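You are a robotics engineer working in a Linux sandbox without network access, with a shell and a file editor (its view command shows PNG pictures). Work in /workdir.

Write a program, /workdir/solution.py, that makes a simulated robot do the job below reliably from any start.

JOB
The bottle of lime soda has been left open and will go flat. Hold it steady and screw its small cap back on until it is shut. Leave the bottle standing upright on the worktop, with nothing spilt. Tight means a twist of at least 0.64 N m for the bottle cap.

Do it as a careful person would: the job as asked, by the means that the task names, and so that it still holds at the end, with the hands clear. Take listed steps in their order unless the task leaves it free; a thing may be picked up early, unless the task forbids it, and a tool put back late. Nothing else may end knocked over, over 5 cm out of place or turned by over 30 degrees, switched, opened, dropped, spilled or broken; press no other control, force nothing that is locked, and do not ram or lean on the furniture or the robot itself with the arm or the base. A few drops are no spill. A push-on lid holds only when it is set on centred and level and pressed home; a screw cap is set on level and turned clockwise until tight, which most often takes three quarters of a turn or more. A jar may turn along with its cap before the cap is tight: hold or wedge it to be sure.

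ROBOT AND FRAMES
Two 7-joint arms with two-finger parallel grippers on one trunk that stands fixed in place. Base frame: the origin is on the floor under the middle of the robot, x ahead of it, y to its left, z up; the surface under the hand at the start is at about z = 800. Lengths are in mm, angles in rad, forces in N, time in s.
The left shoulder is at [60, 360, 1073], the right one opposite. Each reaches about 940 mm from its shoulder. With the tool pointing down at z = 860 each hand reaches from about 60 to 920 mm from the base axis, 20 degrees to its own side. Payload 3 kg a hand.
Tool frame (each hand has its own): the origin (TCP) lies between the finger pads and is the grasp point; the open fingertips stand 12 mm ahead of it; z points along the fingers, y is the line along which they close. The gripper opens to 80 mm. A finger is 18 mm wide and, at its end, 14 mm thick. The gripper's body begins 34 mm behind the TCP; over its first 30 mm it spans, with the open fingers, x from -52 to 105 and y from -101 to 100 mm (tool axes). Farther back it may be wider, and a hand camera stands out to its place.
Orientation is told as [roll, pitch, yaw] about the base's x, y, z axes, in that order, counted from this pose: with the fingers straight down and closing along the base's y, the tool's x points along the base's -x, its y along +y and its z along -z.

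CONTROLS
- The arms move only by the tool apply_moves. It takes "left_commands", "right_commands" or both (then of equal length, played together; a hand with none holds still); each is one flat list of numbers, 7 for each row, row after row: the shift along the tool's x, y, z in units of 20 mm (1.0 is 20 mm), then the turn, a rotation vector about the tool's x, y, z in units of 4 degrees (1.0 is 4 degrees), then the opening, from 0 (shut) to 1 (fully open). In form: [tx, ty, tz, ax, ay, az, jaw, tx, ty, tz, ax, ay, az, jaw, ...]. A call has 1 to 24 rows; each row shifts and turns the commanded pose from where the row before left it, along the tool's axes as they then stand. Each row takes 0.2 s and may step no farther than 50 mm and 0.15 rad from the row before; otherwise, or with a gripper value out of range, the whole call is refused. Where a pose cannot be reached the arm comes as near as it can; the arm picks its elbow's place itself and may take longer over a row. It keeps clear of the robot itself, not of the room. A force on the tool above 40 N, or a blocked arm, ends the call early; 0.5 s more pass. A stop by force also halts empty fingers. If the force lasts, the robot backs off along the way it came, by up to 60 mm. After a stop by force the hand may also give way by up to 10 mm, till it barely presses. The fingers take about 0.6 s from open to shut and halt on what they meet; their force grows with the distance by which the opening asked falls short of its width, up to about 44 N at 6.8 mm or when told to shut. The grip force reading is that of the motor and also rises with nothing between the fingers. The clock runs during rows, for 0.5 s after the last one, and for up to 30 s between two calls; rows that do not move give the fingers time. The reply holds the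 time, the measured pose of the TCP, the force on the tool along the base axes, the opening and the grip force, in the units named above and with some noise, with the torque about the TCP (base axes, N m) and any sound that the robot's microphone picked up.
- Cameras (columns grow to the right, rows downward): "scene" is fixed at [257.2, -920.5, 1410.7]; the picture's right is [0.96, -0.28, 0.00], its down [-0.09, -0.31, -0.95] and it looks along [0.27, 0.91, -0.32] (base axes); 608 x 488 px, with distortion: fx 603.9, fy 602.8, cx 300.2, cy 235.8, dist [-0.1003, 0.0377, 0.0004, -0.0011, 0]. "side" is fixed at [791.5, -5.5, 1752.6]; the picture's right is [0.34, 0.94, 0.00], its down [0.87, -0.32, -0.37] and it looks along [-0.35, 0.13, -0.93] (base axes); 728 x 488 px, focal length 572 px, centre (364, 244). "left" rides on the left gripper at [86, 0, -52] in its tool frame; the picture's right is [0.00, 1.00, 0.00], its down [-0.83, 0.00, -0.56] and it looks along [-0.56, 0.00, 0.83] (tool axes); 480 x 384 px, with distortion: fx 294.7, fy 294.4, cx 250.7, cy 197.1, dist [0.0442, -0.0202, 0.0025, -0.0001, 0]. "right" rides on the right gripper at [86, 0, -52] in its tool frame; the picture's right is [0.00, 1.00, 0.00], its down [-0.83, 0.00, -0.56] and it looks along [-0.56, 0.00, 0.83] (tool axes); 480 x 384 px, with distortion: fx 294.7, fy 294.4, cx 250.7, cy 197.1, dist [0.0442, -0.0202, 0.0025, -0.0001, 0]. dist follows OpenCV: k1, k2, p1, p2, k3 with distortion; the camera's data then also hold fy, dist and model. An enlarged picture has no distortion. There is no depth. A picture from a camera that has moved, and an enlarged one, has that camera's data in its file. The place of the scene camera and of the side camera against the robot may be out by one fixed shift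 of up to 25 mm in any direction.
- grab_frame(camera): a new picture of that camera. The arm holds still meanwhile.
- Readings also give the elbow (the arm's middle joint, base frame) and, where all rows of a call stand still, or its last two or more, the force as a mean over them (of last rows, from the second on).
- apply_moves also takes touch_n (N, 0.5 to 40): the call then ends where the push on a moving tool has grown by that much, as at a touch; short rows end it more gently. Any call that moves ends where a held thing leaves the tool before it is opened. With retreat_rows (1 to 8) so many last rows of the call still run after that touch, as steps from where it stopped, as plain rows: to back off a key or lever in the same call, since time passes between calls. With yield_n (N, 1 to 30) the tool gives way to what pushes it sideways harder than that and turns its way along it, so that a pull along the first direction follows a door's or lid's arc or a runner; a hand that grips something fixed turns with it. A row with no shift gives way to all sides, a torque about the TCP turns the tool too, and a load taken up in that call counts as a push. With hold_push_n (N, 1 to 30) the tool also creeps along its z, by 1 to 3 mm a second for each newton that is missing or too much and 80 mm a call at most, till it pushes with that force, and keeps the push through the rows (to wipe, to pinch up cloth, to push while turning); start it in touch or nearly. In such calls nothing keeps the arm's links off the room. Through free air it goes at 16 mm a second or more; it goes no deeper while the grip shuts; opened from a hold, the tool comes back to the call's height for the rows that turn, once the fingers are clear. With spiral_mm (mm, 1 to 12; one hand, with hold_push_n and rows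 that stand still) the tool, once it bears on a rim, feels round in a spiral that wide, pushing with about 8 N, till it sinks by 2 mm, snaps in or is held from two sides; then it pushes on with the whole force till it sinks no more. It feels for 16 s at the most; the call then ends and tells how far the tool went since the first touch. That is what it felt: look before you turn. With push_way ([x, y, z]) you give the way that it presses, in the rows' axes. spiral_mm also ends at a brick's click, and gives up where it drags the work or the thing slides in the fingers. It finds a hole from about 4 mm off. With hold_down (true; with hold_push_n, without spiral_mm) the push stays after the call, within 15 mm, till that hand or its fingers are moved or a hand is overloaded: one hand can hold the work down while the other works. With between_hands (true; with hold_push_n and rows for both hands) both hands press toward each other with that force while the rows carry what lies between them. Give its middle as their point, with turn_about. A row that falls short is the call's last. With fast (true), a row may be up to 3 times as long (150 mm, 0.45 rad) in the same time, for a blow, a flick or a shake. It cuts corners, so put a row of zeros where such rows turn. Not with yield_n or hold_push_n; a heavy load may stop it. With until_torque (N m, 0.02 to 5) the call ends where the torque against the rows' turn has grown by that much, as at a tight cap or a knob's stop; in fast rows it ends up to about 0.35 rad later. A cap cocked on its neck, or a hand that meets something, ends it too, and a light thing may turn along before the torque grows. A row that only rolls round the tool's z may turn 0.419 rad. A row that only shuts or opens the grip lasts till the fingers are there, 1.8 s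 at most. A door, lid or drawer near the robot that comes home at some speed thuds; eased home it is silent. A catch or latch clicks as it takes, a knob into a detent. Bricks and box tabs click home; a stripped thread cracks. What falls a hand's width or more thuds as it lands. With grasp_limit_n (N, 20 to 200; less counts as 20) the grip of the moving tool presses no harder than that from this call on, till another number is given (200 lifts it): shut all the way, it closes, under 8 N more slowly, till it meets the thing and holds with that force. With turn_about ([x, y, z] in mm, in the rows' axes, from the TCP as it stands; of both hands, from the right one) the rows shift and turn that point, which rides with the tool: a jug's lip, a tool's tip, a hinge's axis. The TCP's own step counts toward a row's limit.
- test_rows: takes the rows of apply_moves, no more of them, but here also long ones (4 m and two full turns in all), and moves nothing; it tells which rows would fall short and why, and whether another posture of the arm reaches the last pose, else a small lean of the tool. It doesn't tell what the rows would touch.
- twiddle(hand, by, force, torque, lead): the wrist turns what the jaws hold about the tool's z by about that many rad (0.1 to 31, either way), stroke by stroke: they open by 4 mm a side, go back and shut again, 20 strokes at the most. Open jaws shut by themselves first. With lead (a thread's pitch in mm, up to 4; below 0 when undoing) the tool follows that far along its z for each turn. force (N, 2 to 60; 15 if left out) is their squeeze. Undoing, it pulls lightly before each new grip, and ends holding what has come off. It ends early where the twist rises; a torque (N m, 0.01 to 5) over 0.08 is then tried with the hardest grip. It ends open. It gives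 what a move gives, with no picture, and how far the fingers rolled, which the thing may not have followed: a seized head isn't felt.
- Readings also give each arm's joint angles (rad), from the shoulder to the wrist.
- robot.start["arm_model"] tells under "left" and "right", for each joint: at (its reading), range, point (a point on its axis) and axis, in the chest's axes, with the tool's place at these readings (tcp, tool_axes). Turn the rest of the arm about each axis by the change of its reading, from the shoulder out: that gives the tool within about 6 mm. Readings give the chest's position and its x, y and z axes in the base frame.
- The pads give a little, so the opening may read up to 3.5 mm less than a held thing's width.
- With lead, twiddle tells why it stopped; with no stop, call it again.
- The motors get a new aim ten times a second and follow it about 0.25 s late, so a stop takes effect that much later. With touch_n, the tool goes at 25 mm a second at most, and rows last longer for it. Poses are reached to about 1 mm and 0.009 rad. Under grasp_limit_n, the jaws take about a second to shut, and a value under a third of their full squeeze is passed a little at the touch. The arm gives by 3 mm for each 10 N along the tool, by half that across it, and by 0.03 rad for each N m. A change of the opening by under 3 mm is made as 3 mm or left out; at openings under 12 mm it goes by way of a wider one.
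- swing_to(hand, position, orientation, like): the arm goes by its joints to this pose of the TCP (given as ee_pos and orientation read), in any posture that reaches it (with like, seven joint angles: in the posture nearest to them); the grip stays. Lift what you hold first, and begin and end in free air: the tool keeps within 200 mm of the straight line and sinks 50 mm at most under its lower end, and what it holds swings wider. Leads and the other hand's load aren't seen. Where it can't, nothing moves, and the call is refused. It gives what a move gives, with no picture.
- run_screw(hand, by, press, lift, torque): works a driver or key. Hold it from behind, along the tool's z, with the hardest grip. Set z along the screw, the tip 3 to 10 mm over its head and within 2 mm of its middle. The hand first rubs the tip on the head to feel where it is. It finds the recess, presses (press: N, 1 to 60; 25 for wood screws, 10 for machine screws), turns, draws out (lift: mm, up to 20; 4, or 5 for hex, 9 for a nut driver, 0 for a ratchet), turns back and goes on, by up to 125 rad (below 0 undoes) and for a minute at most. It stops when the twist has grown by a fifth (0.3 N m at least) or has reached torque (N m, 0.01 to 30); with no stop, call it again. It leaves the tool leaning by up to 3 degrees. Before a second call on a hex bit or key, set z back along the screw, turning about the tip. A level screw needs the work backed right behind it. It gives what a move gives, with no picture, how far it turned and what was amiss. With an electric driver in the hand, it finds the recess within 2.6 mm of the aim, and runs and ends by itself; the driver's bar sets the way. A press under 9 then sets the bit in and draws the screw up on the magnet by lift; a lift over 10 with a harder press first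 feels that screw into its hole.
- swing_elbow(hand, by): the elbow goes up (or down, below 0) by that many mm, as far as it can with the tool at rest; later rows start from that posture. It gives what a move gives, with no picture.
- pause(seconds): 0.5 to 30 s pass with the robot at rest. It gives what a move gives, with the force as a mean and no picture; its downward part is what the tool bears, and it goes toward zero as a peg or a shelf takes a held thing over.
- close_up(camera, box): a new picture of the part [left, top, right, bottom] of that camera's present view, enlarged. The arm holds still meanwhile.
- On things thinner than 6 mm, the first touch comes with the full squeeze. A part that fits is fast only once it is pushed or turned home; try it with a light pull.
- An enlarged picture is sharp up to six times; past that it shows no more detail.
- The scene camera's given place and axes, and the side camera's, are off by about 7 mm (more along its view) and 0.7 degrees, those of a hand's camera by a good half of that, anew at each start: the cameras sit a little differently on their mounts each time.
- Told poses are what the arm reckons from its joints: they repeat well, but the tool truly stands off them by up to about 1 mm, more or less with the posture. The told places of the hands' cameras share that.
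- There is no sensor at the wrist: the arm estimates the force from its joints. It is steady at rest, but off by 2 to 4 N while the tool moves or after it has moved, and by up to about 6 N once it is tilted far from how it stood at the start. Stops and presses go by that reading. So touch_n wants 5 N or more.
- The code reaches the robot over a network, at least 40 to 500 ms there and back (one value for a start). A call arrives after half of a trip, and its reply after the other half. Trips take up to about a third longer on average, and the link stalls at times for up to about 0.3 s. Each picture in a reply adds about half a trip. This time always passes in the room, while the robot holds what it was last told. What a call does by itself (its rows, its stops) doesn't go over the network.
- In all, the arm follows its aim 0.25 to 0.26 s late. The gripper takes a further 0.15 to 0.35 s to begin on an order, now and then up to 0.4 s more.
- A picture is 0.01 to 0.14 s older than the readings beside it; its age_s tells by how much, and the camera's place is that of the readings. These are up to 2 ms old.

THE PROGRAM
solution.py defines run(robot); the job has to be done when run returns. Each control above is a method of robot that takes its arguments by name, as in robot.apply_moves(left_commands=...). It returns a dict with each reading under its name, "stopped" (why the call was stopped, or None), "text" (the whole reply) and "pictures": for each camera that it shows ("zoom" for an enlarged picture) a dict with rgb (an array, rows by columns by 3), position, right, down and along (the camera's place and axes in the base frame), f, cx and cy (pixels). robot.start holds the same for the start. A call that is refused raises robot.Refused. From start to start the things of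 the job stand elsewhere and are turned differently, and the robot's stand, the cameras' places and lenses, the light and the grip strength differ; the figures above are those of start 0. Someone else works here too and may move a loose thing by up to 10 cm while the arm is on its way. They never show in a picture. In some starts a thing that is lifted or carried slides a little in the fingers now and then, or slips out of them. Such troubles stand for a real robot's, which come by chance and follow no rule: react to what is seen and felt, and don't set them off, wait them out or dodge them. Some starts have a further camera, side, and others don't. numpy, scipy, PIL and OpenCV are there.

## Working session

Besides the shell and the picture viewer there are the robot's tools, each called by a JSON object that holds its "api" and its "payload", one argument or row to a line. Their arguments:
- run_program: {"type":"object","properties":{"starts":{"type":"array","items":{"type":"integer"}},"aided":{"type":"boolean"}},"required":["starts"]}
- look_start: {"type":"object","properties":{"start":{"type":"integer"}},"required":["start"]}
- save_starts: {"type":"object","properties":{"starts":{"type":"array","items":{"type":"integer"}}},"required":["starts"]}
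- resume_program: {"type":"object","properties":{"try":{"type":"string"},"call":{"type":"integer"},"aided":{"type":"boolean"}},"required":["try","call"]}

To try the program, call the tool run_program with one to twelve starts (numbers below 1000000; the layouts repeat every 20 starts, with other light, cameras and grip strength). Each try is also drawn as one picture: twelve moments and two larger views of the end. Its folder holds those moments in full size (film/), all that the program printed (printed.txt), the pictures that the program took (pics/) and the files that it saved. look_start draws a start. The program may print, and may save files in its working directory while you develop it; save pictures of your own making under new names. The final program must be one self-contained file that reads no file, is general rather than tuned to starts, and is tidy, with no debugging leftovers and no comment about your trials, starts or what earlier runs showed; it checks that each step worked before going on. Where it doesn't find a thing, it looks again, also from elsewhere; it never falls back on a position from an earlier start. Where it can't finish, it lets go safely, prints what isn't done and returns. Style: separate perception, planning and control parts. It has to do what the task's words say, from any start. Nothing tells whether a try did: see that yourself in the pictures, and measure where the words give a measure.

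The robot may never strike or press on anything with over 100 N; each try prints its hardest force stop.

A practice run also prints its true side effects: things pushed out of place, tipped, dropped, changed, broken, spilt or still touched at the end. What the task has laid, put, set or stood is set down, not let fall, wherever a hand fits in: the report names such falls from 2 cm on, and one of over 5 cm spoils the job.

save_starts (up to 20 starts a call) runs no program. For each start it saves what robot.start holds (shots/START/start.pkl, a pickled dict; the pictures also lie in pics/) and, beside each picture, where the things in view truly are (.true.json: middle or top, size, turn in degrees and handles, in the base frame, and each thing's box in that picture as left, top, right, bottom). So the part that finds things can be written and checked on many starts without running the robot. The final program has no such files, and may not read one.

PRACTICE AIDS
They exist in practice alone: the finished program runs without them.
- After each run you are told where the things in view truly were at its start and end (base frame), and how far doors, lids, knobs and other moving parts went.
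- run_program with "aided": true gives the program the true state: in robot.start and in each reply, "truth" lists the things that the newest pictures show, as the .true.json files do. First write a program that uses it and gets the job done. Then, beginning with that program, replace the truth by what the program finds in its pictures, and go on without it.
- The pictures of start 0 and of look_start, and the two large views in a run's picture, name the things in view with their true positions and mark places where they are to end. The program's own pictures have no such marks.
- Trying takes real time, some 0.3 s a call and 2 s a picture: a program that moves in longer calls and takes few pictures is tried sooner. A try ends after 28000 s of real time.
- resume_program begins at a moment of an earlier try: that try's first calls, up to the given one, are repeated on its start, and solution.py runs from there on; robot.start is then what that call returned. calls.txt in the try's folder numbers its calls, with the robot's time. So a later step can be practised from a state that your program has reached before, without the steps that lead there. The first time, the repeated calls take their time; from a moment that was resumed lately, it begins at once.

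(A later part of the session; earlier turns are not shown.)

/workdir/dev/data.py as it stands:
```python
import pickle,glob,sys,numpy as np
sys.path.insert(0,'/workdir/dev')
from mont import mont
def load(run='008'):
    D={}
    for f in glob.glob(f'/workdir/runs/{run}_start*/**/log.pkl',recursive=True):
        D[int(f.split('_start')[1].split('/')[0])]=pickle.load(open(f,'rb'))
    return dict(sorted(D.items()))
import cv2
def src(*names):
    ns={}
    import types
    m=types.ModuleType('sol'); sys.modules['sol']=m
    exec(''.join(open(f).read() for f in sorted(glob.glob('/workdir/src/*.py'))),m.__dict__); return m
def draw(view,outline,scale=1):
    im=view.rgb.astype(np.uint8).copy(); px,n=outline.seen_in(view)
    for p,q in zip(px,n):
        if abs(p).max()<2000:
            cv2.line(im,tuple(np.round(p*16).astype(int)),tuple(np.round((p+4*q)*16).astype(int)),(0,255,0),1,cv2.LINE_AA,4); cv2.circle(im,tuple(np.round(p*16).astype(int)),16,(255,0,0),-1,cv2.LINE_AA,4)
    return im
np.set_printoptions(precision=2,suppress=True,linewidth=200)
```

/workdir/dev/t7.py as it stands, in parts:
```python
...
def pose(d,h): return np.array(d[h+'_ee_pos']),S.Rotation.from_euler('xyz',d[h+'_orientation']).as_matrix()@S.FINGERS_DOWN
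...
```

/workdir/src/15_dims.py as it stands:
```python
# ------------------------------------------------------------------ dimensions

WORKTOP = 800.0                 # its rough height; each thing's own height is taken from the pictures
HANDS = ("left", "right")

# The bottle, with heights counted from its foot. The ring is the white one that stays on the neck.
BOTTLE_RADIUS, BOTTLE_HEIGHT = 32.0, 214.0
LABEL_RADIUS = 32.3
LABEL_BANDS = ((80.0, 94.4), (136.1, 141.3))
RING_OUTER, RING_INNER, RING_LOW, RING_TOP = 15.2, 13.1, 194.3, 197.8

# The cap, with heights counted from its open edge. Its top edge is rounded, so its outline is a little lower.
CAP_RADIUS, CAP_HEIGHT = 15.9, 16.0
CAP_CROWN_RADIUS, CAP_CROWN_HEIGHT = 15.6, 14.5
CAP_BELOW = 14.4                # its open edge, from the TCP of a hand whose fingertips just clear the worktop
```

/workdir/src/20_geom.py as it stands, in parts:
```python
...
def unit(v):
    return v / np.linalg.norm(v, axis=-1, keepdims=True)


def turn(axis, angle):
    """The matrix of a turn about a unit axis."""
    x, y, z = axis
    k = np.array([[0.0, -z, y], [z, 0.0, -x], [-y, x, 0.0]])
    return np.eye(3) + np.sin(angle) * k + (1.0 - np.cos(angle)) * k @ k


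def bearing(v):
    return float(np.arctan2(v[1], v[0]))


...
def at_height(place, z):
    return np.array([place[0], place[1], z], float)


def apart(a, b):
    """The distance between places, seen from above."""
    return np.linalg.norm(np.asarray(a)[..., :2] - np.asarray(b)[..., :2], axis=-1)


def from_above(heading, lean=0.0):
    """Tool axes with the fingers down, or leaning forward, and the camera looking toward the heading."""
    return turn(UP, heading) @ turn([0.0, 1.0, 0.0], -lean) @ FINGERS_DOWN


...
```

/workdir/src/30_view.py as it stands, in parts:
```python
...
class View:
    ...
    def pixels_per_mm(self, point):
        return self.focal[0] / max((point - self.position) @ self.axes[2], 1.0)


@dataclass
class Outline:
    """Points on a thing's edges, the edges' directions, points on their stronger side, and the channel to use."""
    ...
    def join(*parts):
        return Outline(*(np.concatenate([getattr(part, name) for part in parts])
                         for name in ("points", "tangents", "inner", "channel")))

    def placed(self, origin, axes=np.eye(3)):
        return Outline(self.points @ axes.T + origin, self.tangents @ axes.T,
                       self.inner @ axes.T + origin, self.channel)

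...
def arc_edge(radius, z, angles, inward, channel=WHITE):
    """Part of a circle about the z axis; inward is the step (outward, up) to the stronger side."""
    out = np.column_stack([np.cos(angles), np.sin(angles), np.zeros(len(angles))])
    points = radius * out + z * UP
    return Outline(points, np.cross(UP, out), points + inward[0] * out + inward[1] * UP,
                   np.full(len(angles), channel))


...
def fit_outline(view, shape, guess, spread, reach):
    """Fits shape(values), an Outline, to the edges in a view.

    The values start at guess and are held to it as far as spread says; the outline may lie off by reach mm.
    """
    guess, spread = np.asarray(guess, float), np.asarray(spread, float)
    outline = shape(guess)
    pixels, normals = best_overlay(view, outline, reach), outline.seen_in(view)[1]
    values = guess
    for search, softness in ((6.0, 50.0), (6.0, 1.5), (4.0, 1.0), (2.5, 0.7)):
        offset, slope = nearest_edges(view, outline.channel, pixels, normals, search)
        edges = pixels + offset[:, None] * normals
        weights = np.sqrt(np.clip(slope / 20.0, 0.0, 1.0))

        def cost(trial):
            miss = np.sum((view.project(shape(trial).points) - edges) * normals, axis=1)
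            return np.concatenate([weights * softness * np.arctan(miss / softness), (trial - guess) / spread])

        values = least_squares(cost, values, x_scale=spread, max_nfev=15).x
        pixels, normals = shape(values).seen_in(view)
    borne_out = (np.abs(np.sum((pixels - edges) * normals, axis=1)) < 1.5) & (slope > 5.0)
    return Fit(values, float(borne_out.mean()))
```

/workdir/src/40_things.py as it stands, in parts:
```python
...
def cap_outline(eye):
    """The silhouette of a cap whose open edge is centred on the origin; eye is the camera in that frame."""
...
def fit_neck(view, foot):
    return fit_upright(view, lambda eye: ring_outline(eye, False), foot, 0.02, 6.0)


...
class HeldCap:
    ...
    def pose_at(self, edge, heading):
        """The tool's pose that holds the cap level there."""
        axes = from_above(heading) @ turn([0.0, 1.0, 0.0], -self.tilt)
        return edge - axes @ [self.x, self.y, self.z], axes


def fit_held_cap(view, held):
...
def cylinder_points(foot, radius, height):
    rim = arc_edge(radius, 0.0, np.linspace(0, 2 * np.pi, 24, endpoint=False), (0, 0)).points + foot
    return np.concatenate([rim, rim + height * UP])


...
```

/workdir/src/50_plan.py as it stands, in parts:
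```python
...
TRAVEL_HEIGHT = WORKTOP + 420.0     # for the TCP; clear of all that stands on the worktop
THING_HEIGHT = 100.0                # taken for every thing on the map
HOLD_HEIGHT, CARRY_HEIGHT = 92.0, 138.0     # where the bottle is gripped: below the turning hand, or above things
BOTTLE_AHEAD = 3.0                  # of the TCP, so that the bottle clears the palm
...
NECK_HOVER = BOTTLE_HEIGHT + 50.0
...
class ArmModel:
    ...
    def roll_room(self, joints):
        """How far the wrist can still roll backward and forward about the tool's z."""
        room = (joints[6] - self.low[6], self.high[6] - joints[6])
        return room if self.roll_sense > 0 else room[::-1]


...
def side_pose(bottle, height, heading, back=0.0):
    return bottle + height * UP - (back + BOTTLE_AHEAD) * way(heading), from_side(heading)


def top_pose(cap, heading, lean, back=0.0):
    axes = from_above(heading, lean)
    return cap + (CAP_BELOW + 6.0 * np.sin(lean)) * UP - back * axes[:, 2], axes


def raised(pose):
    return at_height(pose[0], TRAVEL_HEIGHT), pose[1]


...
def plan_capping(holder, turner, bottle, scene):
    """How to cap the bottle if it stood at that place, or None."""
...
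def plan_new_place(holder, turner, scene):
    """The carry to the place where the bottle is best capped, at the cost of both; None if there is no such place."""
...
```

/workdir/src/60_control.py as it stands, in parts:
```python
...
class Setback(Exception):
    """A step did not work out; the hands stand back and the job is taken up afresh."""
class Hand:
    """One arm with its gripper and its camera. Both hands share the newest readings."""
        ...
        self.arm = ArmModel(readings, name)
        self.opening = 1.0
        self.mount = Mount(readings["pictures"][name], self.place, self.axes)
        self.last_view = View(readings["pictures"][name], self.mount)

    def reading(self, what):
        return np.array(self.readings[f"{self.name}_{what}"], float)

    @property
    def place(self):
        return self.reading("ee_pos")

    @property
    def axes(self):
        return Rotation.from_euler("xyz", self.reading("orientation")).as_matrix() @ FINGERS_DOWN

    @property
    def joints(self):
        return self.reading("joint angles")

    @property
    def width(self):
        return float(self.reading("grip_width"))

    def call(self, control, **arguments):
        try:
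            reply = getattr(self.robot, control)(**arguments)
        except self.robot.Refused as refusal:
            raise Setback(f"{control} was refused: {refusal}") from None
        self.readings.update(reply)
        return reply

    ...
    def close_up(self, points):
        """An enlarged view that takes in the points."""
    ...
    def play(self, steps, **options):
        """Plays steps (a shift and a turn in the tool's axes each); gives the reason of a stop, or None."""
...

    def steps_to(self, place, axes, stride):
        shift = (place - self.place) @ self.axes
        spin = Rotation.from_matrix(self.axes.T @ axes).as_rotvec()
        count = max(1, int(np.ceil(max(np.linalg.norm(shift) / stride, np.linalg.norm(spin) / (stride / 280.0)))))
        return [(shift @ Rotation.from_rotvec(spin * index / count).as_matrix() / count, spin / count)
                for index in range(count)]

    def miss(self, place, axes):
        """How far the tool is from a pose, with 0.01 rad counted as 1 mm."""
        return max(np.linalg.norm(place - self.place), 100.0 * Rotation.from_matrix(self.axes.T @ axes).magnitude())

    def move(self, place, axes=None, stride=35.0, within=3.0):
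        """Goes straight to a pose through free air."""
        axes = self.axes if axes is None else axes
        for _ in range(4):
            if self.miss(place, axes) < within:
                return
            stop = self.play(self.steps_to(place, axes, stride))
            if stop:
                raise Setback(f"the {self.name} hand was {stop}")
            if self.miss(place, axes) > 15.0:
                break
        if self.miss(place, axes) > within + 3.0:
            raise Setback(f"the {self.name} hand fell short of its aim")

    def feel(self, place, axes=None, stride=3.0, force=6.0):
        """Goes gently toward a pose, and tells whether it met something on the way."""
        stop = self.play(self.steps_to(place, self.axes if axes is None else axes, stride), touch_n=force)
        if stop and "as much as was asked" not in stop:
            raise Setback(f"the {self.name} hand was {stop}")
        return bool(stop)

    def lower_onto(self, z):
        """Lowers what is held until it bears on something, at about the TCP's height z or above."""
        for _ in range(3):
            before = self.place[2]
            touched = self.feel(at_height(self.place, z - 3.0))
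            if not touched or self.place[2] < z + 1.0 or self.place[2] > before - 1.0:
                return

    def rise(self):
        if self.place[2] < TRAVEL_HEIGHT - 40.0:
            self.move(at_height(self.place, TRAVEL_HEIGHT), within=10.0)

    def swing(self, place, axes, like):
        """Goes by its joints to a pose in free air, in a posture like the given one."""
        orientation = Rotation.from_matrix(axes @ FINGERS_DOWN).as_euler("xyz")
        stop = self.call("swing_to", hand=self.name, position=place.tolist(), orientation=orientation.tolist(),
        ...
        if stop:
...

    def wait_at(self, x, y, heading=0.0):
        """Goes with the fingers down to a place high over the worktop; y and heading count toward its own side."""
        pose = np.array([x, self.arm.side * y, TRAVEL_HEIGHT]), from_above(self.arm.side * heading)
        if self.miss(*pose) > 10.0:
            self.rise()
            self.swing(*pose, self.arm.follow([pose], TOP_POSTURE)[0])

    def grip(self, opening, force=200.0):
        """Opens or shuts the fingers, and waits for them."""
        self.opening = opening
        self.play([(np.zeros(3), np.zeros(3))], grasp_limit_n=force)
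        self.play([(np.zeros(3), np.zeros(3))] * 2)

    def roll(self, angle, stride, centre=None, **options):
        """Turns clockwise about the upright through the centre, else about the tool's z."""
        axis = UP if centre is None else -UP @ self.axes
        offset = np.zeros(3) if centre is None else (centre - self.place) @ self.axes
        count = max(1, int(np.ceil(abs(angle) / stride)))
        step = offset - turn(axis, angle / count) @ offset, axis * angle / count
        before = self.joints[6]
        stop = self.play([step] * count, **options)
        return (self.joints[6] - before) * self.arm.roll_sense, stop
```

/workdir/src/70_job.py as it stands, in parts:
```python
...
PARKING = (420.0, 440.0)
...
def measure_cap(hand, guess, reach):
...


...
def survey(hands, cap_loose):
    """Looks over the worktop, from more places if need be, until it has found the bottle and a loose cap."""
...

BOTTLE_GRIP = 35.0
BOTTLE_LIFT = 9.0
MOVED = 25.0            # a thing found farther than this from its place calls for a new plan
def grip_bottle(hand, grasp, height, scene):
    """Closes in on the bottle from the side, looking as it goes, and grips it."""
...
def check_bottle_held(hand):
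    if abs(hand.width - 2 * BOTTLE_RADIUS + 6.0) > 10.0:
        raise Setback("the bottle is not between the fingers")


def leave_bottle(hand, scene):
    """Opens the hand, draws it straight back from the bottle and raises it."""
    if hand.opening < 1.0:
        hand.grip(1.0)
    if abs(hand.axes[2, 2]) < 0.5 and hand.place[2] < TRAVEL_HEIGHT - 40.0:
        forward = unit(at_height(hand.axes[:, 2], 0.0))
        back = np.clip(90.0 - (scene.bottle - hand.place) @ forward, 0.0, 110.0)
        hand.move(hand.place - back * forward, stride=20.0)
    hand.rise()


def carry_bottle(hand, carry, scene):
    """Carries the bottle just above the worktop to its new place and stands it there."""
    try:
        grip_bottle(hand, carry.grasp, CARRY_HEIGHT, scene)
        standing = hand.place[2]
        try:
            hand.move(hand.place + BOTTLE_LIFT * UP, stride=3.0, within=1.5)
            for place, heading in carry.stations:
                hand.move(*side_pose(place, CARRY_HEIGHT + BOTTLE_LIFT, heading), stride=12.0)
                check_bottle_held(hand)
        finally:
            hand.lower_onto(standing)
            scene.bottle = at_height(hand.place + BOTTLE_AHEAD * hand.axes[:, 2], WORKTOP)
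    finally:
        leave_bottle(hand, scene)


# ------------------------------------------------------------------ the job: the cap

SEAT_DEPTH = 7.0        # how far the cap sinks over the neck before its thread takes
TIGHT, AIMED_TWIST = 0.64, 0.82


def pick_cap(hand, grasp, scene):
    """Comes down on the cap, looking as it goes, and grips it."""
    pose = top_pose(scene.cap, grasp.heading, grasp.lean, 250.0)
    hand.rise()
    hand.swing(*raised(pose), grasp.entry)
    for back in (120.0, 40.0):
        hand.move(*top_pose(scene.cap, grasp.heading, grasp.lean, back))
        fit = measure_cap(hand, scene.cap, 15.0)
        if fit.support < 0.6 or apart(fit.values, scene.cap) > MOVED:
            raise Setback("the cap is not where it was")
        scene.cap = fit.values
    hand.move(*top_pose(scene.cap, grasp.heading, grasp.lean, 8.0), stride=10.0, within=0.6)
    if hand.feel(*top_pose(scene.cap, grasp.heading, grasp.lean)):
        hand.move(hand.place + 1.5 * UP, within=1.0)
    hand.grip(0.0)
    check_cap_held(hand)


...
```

```bash
cd /workdir && python3 dev/show.py '012_*' seat_cap 0 12 4; python3 dev/calls.py 012_start1 44 50 | cut -c1-220;  python3 dev/calls.py 012_start15 24 62 | cut -c1-200 | grep -v "^.* grip<.* 2 {}" | grep -E "grip_bottle|feel"
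```

```text
1/64 seat_cap 0.45 [-0.4  0.  14.4 -0. ]
1/64 fit_neck 0.94 [590.3 141.9 800. ]
1/69 seat_cap 0.45 [-0.5  0.1 14.4 -0. ]
1/69 fit_neck 0.83 [590.5 141.7 800. ]
1/74 seat_cap 0.42 [-0.5 -0.  14.4 -0. ]
1/74 fit_neck 0.83 [590.8 141.8 800. ]
15/51 seat_cap 0.59 [-0.3  0.1 14.4 -0. ]
15/51 fit_neck 0.92 [549.8 109.4 800. ]
15/56 seat_cap 0.70 [-0.1 -0.  14.4 -0. ]
15/56 fit_neck 0.92 [549.9 109.3 800. ]
15/61 seat_cap 0.58 [-0.3 -0.  14.4 -0. ]
15/61 fit_neck 0.85 [550.1 109.5 800. ]
44 52.0 l move<grip_bottle<<module> 2 {} [571.0, 198.1, 891.2] [-1.89, 1.565, -0.014] F [-2.7, -0.6, 0.5] T [0.18, -0.57, 0.57] w 79.9 0.1   
45 close_up part_view<close_up<measure_bottle [('bottle o', [589.0, 141.0, 907.0], 164.0, 0), ('bottle c', [680.0, -80.0, 808.0], 0.0, 0)]
      fit fit_upright measure_bottle [588.59 141.02 799.99] 0.94
46 53.1 l move<grip_bottle<<module> 1 {} [571.1, 195.9, 892.2] [-0.325, 1.564, 1.552] F [-1.8, -0.4, -0.2] T [0.28, -0.47, 0.41] w 79.9 0.1   
47 54.8 l move<grip_bottle<<module> 5 {} [587.5, 143.9, 892.4] [2.667, 1.567, -1.74] F [-2.4, -0.8, -0.2] T [0.3, -0.47, 0.24] w 79.9 0.1   
48 56.5 l grip<grip_bottle<<module> 1 {'grasp_limit_n': 35.0} [587.8, 144.1, 892.7] [2.145, 1.571, -2.263] F [-1.9, -1.0, -0.6] T [0.27, -0.44, 0.18] w 57.2 29.4   
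49 57.5 l grip<grip_bottle<<module> 2 {} [587.8, 144.1, 892.7] [1.851, 1.571, -2.559] F [-2.1, -0.7, -0.6] T [0.26, -0.48, 0.24] w 56.9 28.5   
50 60.4 r swing<pick_cap<<module> 0 {} [680.3, -80.4, 1219.8] [-0.004, 0.002, 0.164] F [2.1, -1.8, -0.3] T [0.2, -0.06, -0.03] w 79.9 0.0   
30 18.6 l swing<grip_bottle<<module> 0 {} [515.0, 268.5, 1219.6] [1.155, 1.571, 2.955] F [1.3, -4.1, 1.5] T [0.14, 0.14, -0.06] w 80.0 0.0   
31 21.1 l move<grip_bottle<<module> 10 {} [513.5, 268.4, 891.9] [-2.454, 1.571, -0.659] F [1.5, -3.6, 3.3] T [0.29, 0.31, -0.05] w 80.0 0.1   
33 22.6 l move<grip_bottle<<module> 2 {} [524.6, 214.3, 892.1] [1.108, 1.571, 2.906] F [0.7, -1.7, 0.8] T [-0.06, 0.26, -0.06] w 80.0 0.0   
35 24.0 l move<grip_bottle<<module> 2 {} [535.3, 164.2, 892.4] [1.976, 1.571, -2.511] F [1.3, -1.4, 2.6] T [0.06, 0.28, -0.15] w 80.0 0.0   
37 26.0 l move<grip_bottle<<module> 5 {} [547.8, 111.2, 891.8] [1.0, 1.571, 2.798] F [2.4, -1.8, 2.0] T [0.19, 0.32, -0.25] w 80.0 0.0   
38 28.2 l grip<grip_bottle<<module> 1 {'grasp_limit_n': 35.0} [547.6, 111.0, 892.0] [1.286, 1.571, 3.084] F [3.6, -1.7, 2.3] T [0.23, 0.29, -0.29] w 57.5 32.9   
46 38.8 r feel<pick_cap<<module> 3 {'touch_n': 6.0} [680.2, -80.5, 814.6] [0.0, 0.002, 0.422] F [-1.0, 1.7, 1.3] T [-0.07, -0.13, 0.06] w 80.0 0.0   
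```

View /workdir/dev/v.png

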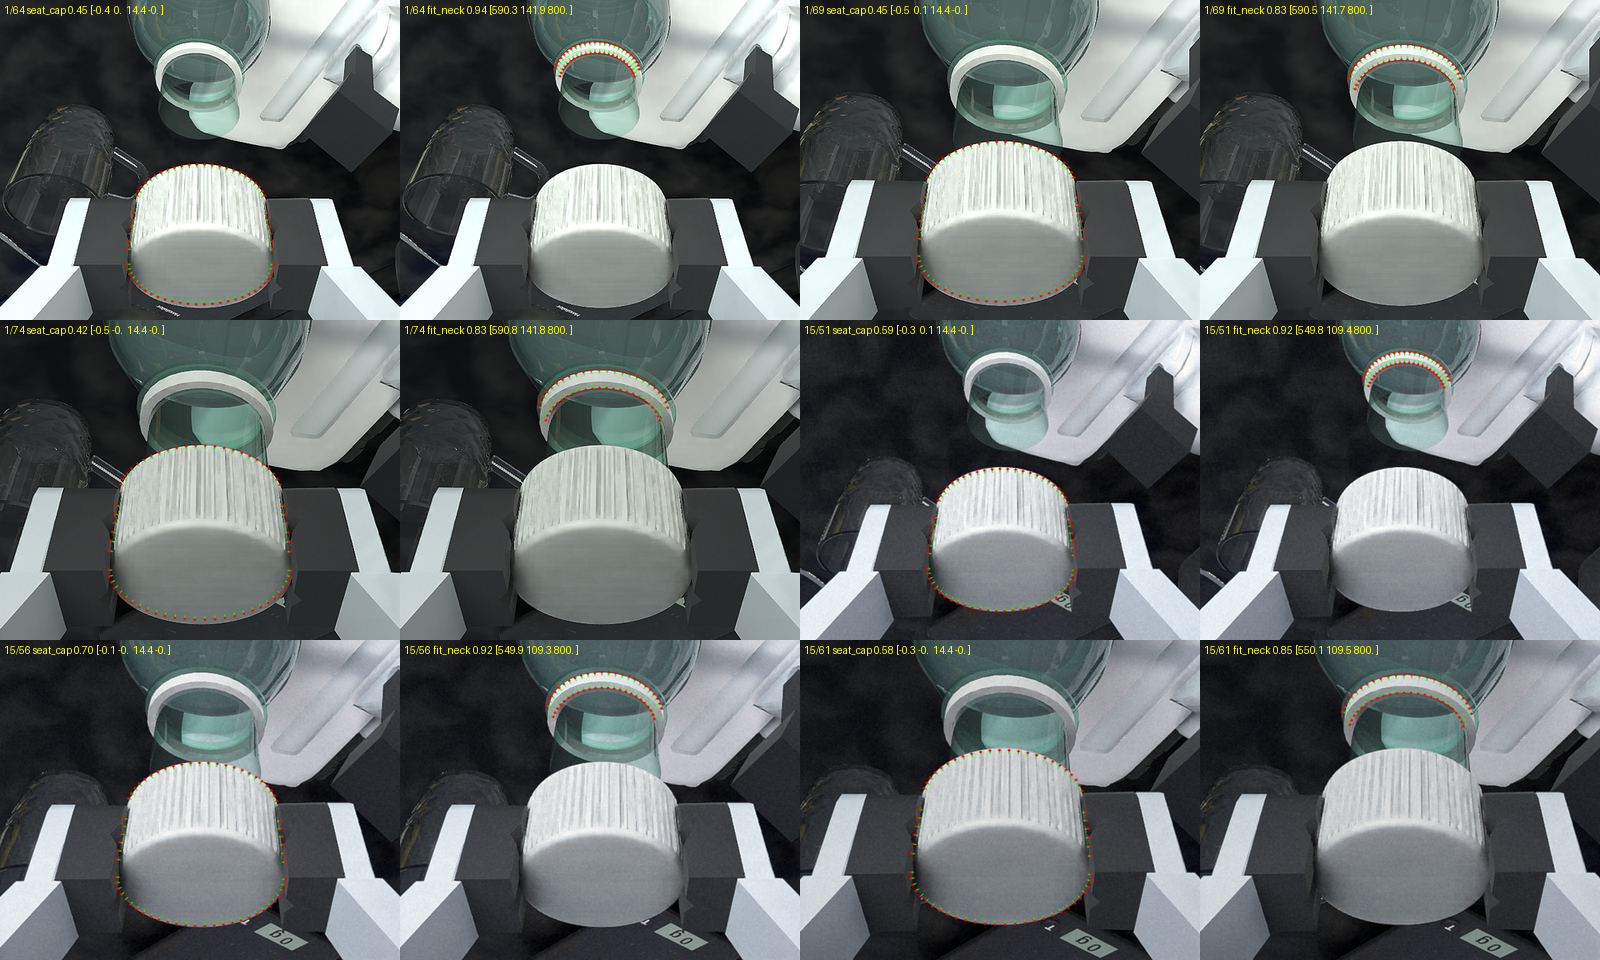

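```bash
cd /workdir && python3 - <<'E'
def sub(f,a,b):
    s=open(f).read(); assert s.count(a)==1,(f,a,s.count(a)); open(f,'w').write(s.replace(a,b))
f='src/60_control.py'
s=open(f).read(); a=s.index('    def steps_to('); b=s.index('    def feel(')
s=s[:a]+'''    def steps_to(self, place, axes, stride):
        """Equal steps to a pose. A turn smaller than the wrist's own play is left out: it would only overshoot."""
        shift = (place - self.place) @ self.axes
        spin = Rotation.from_matrix(self.axes.T @ axes).as_rotvec()
        spin *= np.linalg.norm(spin) > 0.012
        count = max(1, int(np.ceil(max(np.linalg.norm(shift), 280.0 * np.linalg.norm(spin)) / stride)))
        return [(shift @ Rotation.from_rotvec(spin * index / count).as_matrix() / count, spin / count)
                for index in range(count)]

    def is_at(self, place, axes, within):
        angle = Rotation.from_matrix(self.axes.T @ axes).magnitude()
        return np.linalg.norm(place - self.place) < within and angle < max(0.015, 0.01 * within)

    def move(self, place, axes=None, stride=35.0, within=3.0):
        """Goes straight to a pose through free air."""
        axes = self.axes if axes is None else axes
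        for _ in range(4):
            if self.is_at(place, axes, within):
                return
            stop = self.play(self.steps_to(place, axes, stride))
            if stop:
                raise Setback(f"the {self.name} hand was {stop}")
            if not self.is_at(place, axes, 15.0):
                break
        if not self.is_at(place, axes, within + 3.0):
            raise Setback(f"the {self.name} hand fell short of its aim")

'''+s[b:]
s=s.replace("if self.miss(*pose) > 10.0:","if not self.is_at(*pose, 10.0):")
a=s.index('    def grip(')
s=s[:a]+'''    def grip(self, opening, force=200.0):
        """Opens or shuts the fingers, and waits for them."""
        self.opening = opening
        self.play([(np.zeros(3), np.zeros(3))], grasp_limit_n=force)
        self.play([(np.zeros(3), np.zeros(3))])

    def roll(self, angle, stride, centre=None, lead=0.0, **options):
        """Turns clockwise about the tool's z, or the upright through a centre, and sinks by the lead for each turn.

        Gives how far it turned, and the reason of a stop or None.
        """
        axis = UP if centre is None else -UP @ self.axes
        offset = np.zeros(3) if centre is None else (centre - self.place) @ self.axes
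        count = max(1, int(np.ceil(abs(angle) / stride)))
        part, before = angle / count, self.joints[6]
        shift = offset - turn(axis, part) @ offset + axis * lead * part / (2 * np.pi)
        stop = self.play([(shift, axis * part)] * count, **options)
        return (self.joints[6] - before) * self.arm.roll_sense, stop
'''
s=s.replace('''    def call(self, control''','''    @property
    def twist(self):
        """The torque that works against a clockwise roll, with the arm's own bias in it."""
        return float(-self.reading("ft_torque") @ self.axes[:, 2])

    @property
    def is_level(self):
        return abs(self.axes[2, 2]) < 0.5

    def call(self, control''')
open(f,'w').write(s)
sub('src/50_plan.py',"HOLD_HEIGHT, CARRY_HEIGHT = 92.0","HOLD_HEIGHT, CARRY_HEIGHT = 88.0")
sub('src/30_view.py',"    borne_out = (np.abs(np.sum((pixels - edges) * normals, axis=1)) < 1.5) & (slope > 5.0)","    slack = max(1.5, 0.45 * view.pixels_per_mm(outline.points.mean(axis=0)))\n    borne_out = (np.abs(np.sum((pixels - edges) * normals, axis=1)) < slack) & (slope > 4.0)")
sub('src/40_things.py','''@dataclass
class HeldCap:''','''def fit_capped_neck(view, foot):
    """Fits x and y of the neck, and the height of the cap's open edge over the bottle's foot."""
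    def shape(values):
        neck = np.array([values[0], values[1], foot[2]])
        edge = neck + values[2] * UP
        ring = arc_edge(RING_OUTER, RING_LOW, bearing(view.position - neck) + np.linspace(-1.2, 1.2, 30), (-1.0, 0.5))
        return Outline.join(ring.placed(neck), cap_outline(view.position - edge).placed(edge))

    fits = [fit_outline(view, shape, [foot[0], foot[1], height], [6.0, 6.0, 2.0], 8.0)
            for height in (CAP_SHUT, CAP_SEATED)]
    return max(fits, key=lambda fit: fit.support)


@dataclass
class HeldCap:''')
s=open('src/15_dims.py').read().rstrip('\n')
s+="\nCAP_SEATED, CAP_SHUT = 207.0, 202.0     # its open edge over the bottle's foot: just set on, and screwed down\nTHREAD_LEAD = 2.9\nTIGHT = 0.64\n"
open('src/15_dims.py','w').write(s)
f='src/70_job.py'
s=open(f).read(); a=s.index('def leave_bottle(')
s=s[:a]+'''def carry_bottle(hand, carry, scene):
    """Carries the bottle just above the worktop to its new place and stands it there."""
    grip_bottle(hand, carry.grasp, CARRY_HEIGHT, scene)
    hand.move(hand.place + BOTTLE_LIFT * UP, stride=3.0, within=1.5)
    for place, heading in carry.stations:
        hand.move(*side_pose(place, CARRY_HEIGHT + BOTTLE_LIFT, heading), stride=12.0)
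        check_bottle_held(hand)
    leave_bottle(hand, scene)


def leave_bottle(hand, scene):
    """Stands a lifted bottle down, opens the hand, draws it straight back and raises it."""
    forward = unit(at_height(hand.axes[:, 2], 0.0))
    if hand.opening == 0.0:
        if hand.place[2] > scene.bottle[2] + CARRY_HEIGHT + 2.0:
            hand.lower_onto(scene.bottle[2] + CARRY_HEIGHT)
        scene.bottle = at_height(hand.place + BOTTLE_AHEAD * forward, scene.bottle[2])
        hand.grip(1.0)
    if hand.place[2] < TRAVEL_HEIGHT - 40.0:
        back = np.clip(90.0 - (scene.bottle - hand.place) @ forward, 0.0, 110.0)
        hand.move(hand.place - back * forward, stride=20.0)
        hand.rise()


# ------------------------------------------------------------------ the job: the cap

LOOSE_GRIP = 0.6        # the opening at which the fingers roll freely round the cap
AIMED_TWIST = 0.9


def pick_cap(hand, grasp, scene):
    """Comes down on the cap, looking as it goes, and grips it."""
    hand.rise()
    hand.swing(*raised(top_pose(scene.cap, grasp.heading, grasp.lean, 250.0)), grasp.entry)
    for back in (120.0, 40.0):
        hand.move(*top_pose(scene.cap, grasp.heading, grasp.lean, back))
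        fit = measure_cap(hand, scene.cap, 15.0)
        if fit.support < 0.6 or apart(fit.values, scene.cap) > MOVED:
            raise Setback("the cap is not where it was")
        scene.cap = fit.values
    hand.move(*top_pose(scene.cap, grasp.heading, grasp.lean, 8.0), stride=10.0, within=1.0)
    if hand.feel(*top_pose(scene.cap, grasp.heading, grasp.lean)):
        hand.move(hand.place + 1.5 * UP, within=1.0)
    hand.grip(0.0)
    check_cap_held(hand)


def holds_cap(hand):
    return hand.opening == 0.0 and abs(hand.width - 2 * CAP_RADIUS + 2.0) < 3.5


def check_cap_held(hand):
    if not holds_cap(hand):
        raise Setback("the cap is not between the fingers")


def look_at_neck(hand, scene, held):
    """Measures the held cap and the neck under it in one picture, so that the camera's errors cancel."""
    check_cap_held(hand)
    view = hand.close_up(np.concatenate([cylinder_points(scene.bottle + RING_LOW * UP, RING_OUTER + 4.0, 4.0),
                                         cylinder_points(hand.place, CAP_RADIUS + 3.0, 5.0)]))
    cap, ring = fit_held_cap(view, held), fit_neck(view, scene.bottle)
    if min(cap.support, ring.support) < 0.35:
        raise Setback("the cap or the neck doesn't show where it should")
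    scene.bottle = ring.values
    return HeldCap(*cap.values)


def seat_cap(hand, scene):
    """Sets the held cap level on the neck; gives the middle of its open edge."""
    heading = bearing(scene.bottle - hand.arm.shoulder)
    hand.move(at_height(hand.place, WORKTOP + NECK_HOVER), stride=25.0)
    hand.move(scene.bottle + NECK_HOVER * UP, from_above(heading), stride=25.0)
    held = look_at_neck(hand, scene, HeldCap())
    hand.move(*held.pose_at(scene.bottle + (BOTTLE_HEIGHT + 9.0) * UP, heading), stride=10.0)
    for _ in range(3):
        held = look_at_neck(hand, scene, held)
        hand.move(*held.pose_at(scene.bottle + (BOTTLE_HEIGHT + 3.0) * UP, heading), stride=10.0, within=0.6)
        hand.feel(*held.pose_at(scene.bottle + (CAP_SEATED - 4.0) * UP, heading), stride=2.0)
        edge = held.edge(hand.place, hand.axes)
        print("seat", edge - scene.bottle, held)
        if edge[2] < scene.bottle[2] + (BOTTLE_HEIGHT + CAP_SEATED) / 2:
            return edge
        scene.bottle[2] = edge[2] - BOTTLE_HEIGHT
        hand.move(hand.place + 5.0 * UP, stride=3.0)
    raise Setback("the cap doesn't slip over the neck")


def grip_on_neck(hand, edge):
    """Rolls the loosened fingers back as far as they go and grips the cap anew; gives the wrist's idle torque."""
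    hand.grip(LOOSE_GRIP)
    hand.move(edge + (CAP_BELOW + 3.0) * UP, from_above(bearing(-hand.axes[:, 0])), within=1.5)
    hand.roll(0.15 - hand.arm.roll_room(hand.joints)[0], 0.4)
    hand.move(edge + (CAP_BELOW + 0.3) * UP, from_above(bearing(-hand.axes[:, 0])), within=0.8)
    idle = []
    for _ in range(3):
        hand.roll(0.04, 0.04)
        idle.append(hand.twist)
    hand.grip(0.0)
    check_cap_held(hand)
    return np.mean(idle)


def tighten(hand, idle):
    """Turns on in small steps while the twist grows; gives the greatest twist that was borne."""
    twists = [0.0]
    while len(twists) < 30 and hand.arm.roll_room(hand.joints)[1] > 0.1:
        hand.roll(0.03, 0.03)
        twists.append(hand.twist - idle)
        if min(twists[-2:]) > AIMED_TWIST - 0.08 or (len(twists) > 8 and max(twists) < 0.25):
            break
    print("twists", np.array(twists), idle)
    return max(np.add(twists[1:], twists[:-1])) / 2


def screw_cap(hand, edge):
    """Turns the cap clockwise, stroke by stroke, until it is tight; gives the greatest twist that it bore."""
    best, tries = 0.0, 0
    for _ in range(8):
        idle = grip_on_neck(hand, edge)
        rolled, stop = hand.roll(hand.arm.roll_room(hand.joints)[1] - 0.8, 0.1, lead=THREAD_LEAD, until_torque=0.3)
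        print("stroke", rolled, stop and stop[:70], hand.twist - idle, hand.place, hand.reading("gripper_force"))
        if stop:
            best = max(best, tighten(hand, idle))
            tries += best > 0.3
            if best > AIMED_TWIST - 0.08 or tries == 3:
                break
        edge = at_height(edge, hand.place[2] - CAP_BELOW - 0.3)
    return best


def lift_off(hand, scene):
    """Opens the fingers and lifts them off the cap on the neck, without dragging it along."""
    hand.grip(LOOSE_GRIP)
    for _ in range(3):
        if not hand.feel(at_height(hand.place, scene.bottle[2] + NECK_HOVER - 20.0), stride=5.0, force=8.0):
            hand.move(at_height(hand.place, scene.bottle[2] + NECK_HOVER))
            return
    raise Setback("the fingers don't come free of the cap")


def look_at_capped_neck(hand, scene):
    """The middle of the open edge of the cap on the neck."""
    view = hand.close_up(cylinder_points(scene.bottle + RING_LOW * UP, CAP_RADIUS + 10.0, 32.0))
    fit = fit_capped_neck(view, scene.bottle)
    print("capped", fit)
    if fit.support < 0.45:
        raise Setback("the cap doesn't show on the neck")
    return fit.values + scene.bottle[2] * UP


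def put_cap_back(hand, scene):
    heading = bearing(scene.cap - hand.arm.shoulder)
    if apart(hand.place, scene.cap) > 10.0:
        hand.move(at_height(hand.place, scene.bottle[2] + NECK_HOVER), stride=15.0)
        hand.move(at_height(scene.cap, hand.place[2]), from_above(heading))
    hand.move(at_height(scene.cap, min(hand.place[2], scene.cap[2] + CAP_BELOW + 15.0)))
    hand.lower_onto(scene.cap[2] + CAP_BELOW)


# ------------------------------------------------------------------ the job: its course

class Job:
    def __init__(self, robot):
        readings = dict(robot.start)
        self.hands = [Hand(robot, readings, name) for name in HANDS]
        self.scene = None
        self.cap_loose = True
        self.done = False

    def attempt(self):
        scene = self.scene = survey(self.hands, self.cap_loose)
        work = scene.cap if self.cap_loose else scene.bottle
        turner, holder = sorted(self.hands, key=lambda hand: apart(hand.arm.shoulder, work))
        plan = plan_capping(holder.arm, turner.arm, scene.bottle, scene)
        carry = plan_new_place(holder.arm, turner.arm, scene) if plan is None or plan.cost > 80.0 else None
        print("plan", scene.bottle[:2], scene.cap, plan and round(plan.cost), carry and (round(carry.cost), int(carry.arm.side), carry.stations[-1][0][:2]))
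        if carry and (plan is None or carry.cost < plan.cost):
            carrier, idle = (holder, turner) if carry.arm is holder.arm else (turner, holder)
            idle.wait_at(*PARKING)
            carry_bottle(carrier, carry, scene)
            plan = plan_capping(holder.arm, turner.arm, scene.bottle, scene)
        if plan is None:
            raise Setback("the hands can't both get at the bottle and the cap")
        turner.wait_at(*PARKING)
        grip_bottle(holder, plan.hold, HOLD_HEIGHT, scene)
        pick_cap(turner, plan.pick, scene)
        edge = seat_cap(turner, scene)
        self.cap_loose = False
        turner.roll(1.2, 0.1, edge, hold_push_n=5.0)
        twist = screw_cap(turner, at_height(scene.bottle, edge[2] - 0.6))
        lift_off(turner, scene)
        edge = look_at_capped_neck(turner, scene)
        print("twist", twist)
        self.done = True

    def stand_back(self):
        """Sets down what the hands hold and draws them clear, the upper one first."""
        for hand in sorted(self.hands, key=lambda hand: hand.is_level):
            if hand.is_level:
                leave_bottle(hand, self.scene)
            elif hand.place[2] < TRAVEL_HEIGHT - 40.0:
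                if self.cap_loose and holds_cap(hand):
                    put_cap_back(hand, self.scene)
                elif not self.cap_loose and hand.place[2] < self.scene.bottle[2] + NECK_HOVER - 20.0:
                    lift_off(hand, self.scene)
                hand.grip(1.0)
                hand.wait_at(*PARKING)


def run(robot):
    job = Job(robot)
    for _ in range(3):
        try:
            job.attempt()
        except Setback as setback:
            print(f"Setback: {setback}.")
        job.stand_back()
        if job.done:
            return
'''
s=s.replace("BOTTLE_GRIP = 35.0","BOTTLE_GRIP = 200.0").replace("2 * BOTTLE_RADIUS + 6.0) > 10.0","2 * BOTTLE_RADIUS + 8.0) > 12.0")
open(f,'w').write(s)
E
dev/mk.sh dev/tail.py
```

```text
(no output)
```

{"api": "run_program", "payload": {
  "starts": [15,1,6],
  "aided": true
}}

```text
start 15: the program ran to its end; ended at 148 s after 155 calls; force stops 0; side effects: soda bottle broken; picture: runs/015_start15/film.png
truly, at the start (base frame, mm): bottle of lime soda middle [550.0, 110.0, 907.0], turned -171.0 degrees; bottle cap middle [680.0, -80.0, 808.0], turned 0.0 degrees; coaster middle [830.0, -80.0, 803.0], turned 10.0 degrees
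truly, at the end (base frame, mm): bottle of lime soda middle [547.0, 111.0, 907.0], turned -173.0 degrees
truly, parts that move: kitchen scale tare button slides from 0 (shut) to 2 (open) mm: -0 at the start, -0 to -0 on the way, -0 at the end; kettle switch turns from 0 (shut) to 14 (open) degrees: 0 at the start, 0 to 0 on the way, 0 at the end; top drawer slides from 0 (shut) to 360 (open) mm: 0 at the start, 0 to 0 on the way, 0 at the end; middle drawer slides from 0 (shut) to 360 (open) mm: 0 at the start, 0 to 0 on the way, 0 at the end
plan [550.92 109.35] [680.41 -80.99 800.  ] 17 None
seat [ -0.12  -0.05 214.2 ] HeldCap(x=np.float64(0.0979592837374764), y=np.float64(0.06053123392650329), z=np.float64(14.39674849039225), tilt=np.float64(-0.00038875101860122647))
seat [ -0.1   0.4 214. ] HeldCap(x=np.float64(-0.24143613946895387), y=np.float64(-0.020739210811160518), z=np.float64(14.394407911632685), tilt=np.float64(-0.0006105284916393958))
seat [  0.42   0.24 214.1 ] HeldCap(x=np.float64(-0.29754962617573866), y=np.float64(-0.027602047272378808), z=np.float64(14.392152747008746), tilt=np.float64(-0.0008269363003287537))
Setback: the cap doesn't slip over the neck.
plan [552.41 108.01] [680.43 -80.08 800.  ] 17 None
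Setback: the bottle is not where it was.
plan [551.51 110.99] [680.13 -80.24 800.  ] 17 None
Setback: the bottle is not where it was.

start 1: the program ran to its end; ended at 274 s after 181 calls; force stops 0; side effects: soda bottle broken; soda bottle is still touched; picture: runs/015_start1/film.png
truly, at the start (base frame, mm): bottle of lime soda middle [695.0, 121.0, 907.0], turned 148.0 degrees; bottle cap middle [680.0, -80.0, 808.0], turned 0.0 degrees
truly, at the end (base frame, mm): bottle of lime soda middle [650.0, 121.0, 907.0], turned 150.0 degrees; bottle cap middle [653.0, 121.0, 1009.0], turned 111.0 degrees; glass mug middle [816.0, 216.0, 847.0], turned 118.0 degrees; coaster middle [830.0, -80.0, 803.0], turned 10.0 degrees; kitchen scale tare button middle [844.0, 435.0, 819.0], slid to -0.0 (shut 0.0, open 2.0); kettle switch middle [998.0, -64.0, 838.0], turned to 0.0 degrees (shut 0.0, open 14.0); teaspoon middle [1050.0, 280.0, 807.0], turned 84.0 degrees
truly, parts that move: kettle switch turns from 0 (shut) to 14 (open) degrees: 0 at the start, 0 to 0 on the way, 0 at the end; top drawer slides from 0 (shut) to 360 (open) mm: 0 at the start, 0 to 0 on the way, 0 at the end; kitchen scale tare button slides from 0 (shut) to 2 (open) mm: -0 at the start, -0 to -0 on the way, -0 at the end; electric kettle lid turns from 0 (shut) to 82 (open) degrees: -0 at the start, -0 to -0 on the way, -0 at the end; middle drawer slides from 0 (shut) to 360 (open) mm: 0 at the start, 0 to 0 on the way, 0 at the end
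plan [694.72 120.8 ] [679.72 -80.23 800.  ] None (117, -1, array([650., 120.]))
seat [  0.27   0.34 202.39] HeldCap(x=np.float64(-0.14944553321429846), y=np.float64(0.06331463638715389), z=np.float64(14.400562092204412), tilt=np.float64(-0.00012883778828148018))
stroke 4.271 None 0.2949974114412246 [ 652.8  122.3 1017.2] 46.1
stroke 4.265000000000001 None -0.12741959976878928 [ 652.6  121.9 1017.1] 46.0
stroke 4.265 None 0.046887284636688356 [ 652.9  122.3 1017.2] 45.9
stroke 4.267 None 0.07261714397613497 [ 653.3  122.7 1018.2] 46.3
stroke 4.2780000000000005 None 0.16268665510801375 [ 653.2  122.2 1018.5] 46.0
stroke 3.3739999999999997 stopped in row 12 (right hand): the torque grew by the amount asked; t -0.010151007165687766 [ 652.8  121.8 1018.5] 46.1
twists [ 0.   -0.02 -0.06 -0.08 -0.13 -0.07 -0.12 -0.07 -0.2 ] 0.040126466306651815
stroke 4.297 None -0.2911873609943049 [ 653.1  122.1 1018.6] 46.0
stroke 4.2780000000000005 None -0.15974460822593123 [ 653.1  121.7 1019. ] 45.9
capped Fit(values=array([653.27, 121.53, 201.83]), support=0.9361702127659575)
twist 0.0
Traceback (most recent call last):
  File "solution.py", line 1262, in run
    _run(Spy(robot))
    ~~~~^^^^^^^^^^^^
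  File "solution.py", line 1230, in run
    job.stand_back()
    ~~~~~~~~~~~~~~^^
  File "solution.py", line 1220, in stand_back
    hand.wait_at(*PARKING)
    ~~~~~~~~~~~~^^^^^^^^^^
  File "solution.py", line 908, in wait_at
    self.rise()
    ~~~~~~~~~^^
  File "solution.py", line 894, in rise
    self.move(at_height(self.place, TRAVEL_HEIGHT), within=10.0)
    ~~~~~~~~~^^^^^^^^^^^^^^^^^^^^^^^^^^^^^^^^^^^^^^^^^^^^^^^^^^^
  File "solution.py", line 875, in move
    raise Setback(f"the {self.name} hand fell short of its aim")
<run_path>.Setback: the right hand fell short of its aim

start 6: the program ran to its end; ended at 122 s after 90 calls; force stops 0; side effects: soda bottle broken; picture: runs/015_start6/film.png
truly, at the start (base frame, mm): bottle of lime soda middle [917.0, 135.0, 907.0], turned 179.0 degrees
truly, at the end (base frame, mm): bottle of lime soda middle [630.0, 119.0, 907.0], turned 141.0 degrees
truly, parts that move: kitchen scale tare button slides from 0 (shut) to 2 (open) mm: -0 at the start, -0 to -0 on the way, -0 at the end; kettle switch turns from 0 (shut) to 14 (open) degrees: 0 at the start, 0 to 0 on the way, 0 at the end; electric kettle lid turns from 0 (shut) to 82 (open) degrees: -0 at the start, -0 to -0 on the way, -0 at the end; dial turns from 0 (shut) to 355 (open) degrees: 0 at the start, 0 to 0 on the way, 0 at the end
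plan [914.33 135.13] [728.85 -33.71 800.  ] None (161, 1, array([630., 120.]))
Setback: the bottle is not where it was.
plan [631.91 118.44] [728.8  -33.46 800.  ] 30 None
Setback: the bottle is not where it was.
plan [631.87 118.18] [728.71 -33.62 800.  ] 30 None
Setback: the bottle is not where it was.
```

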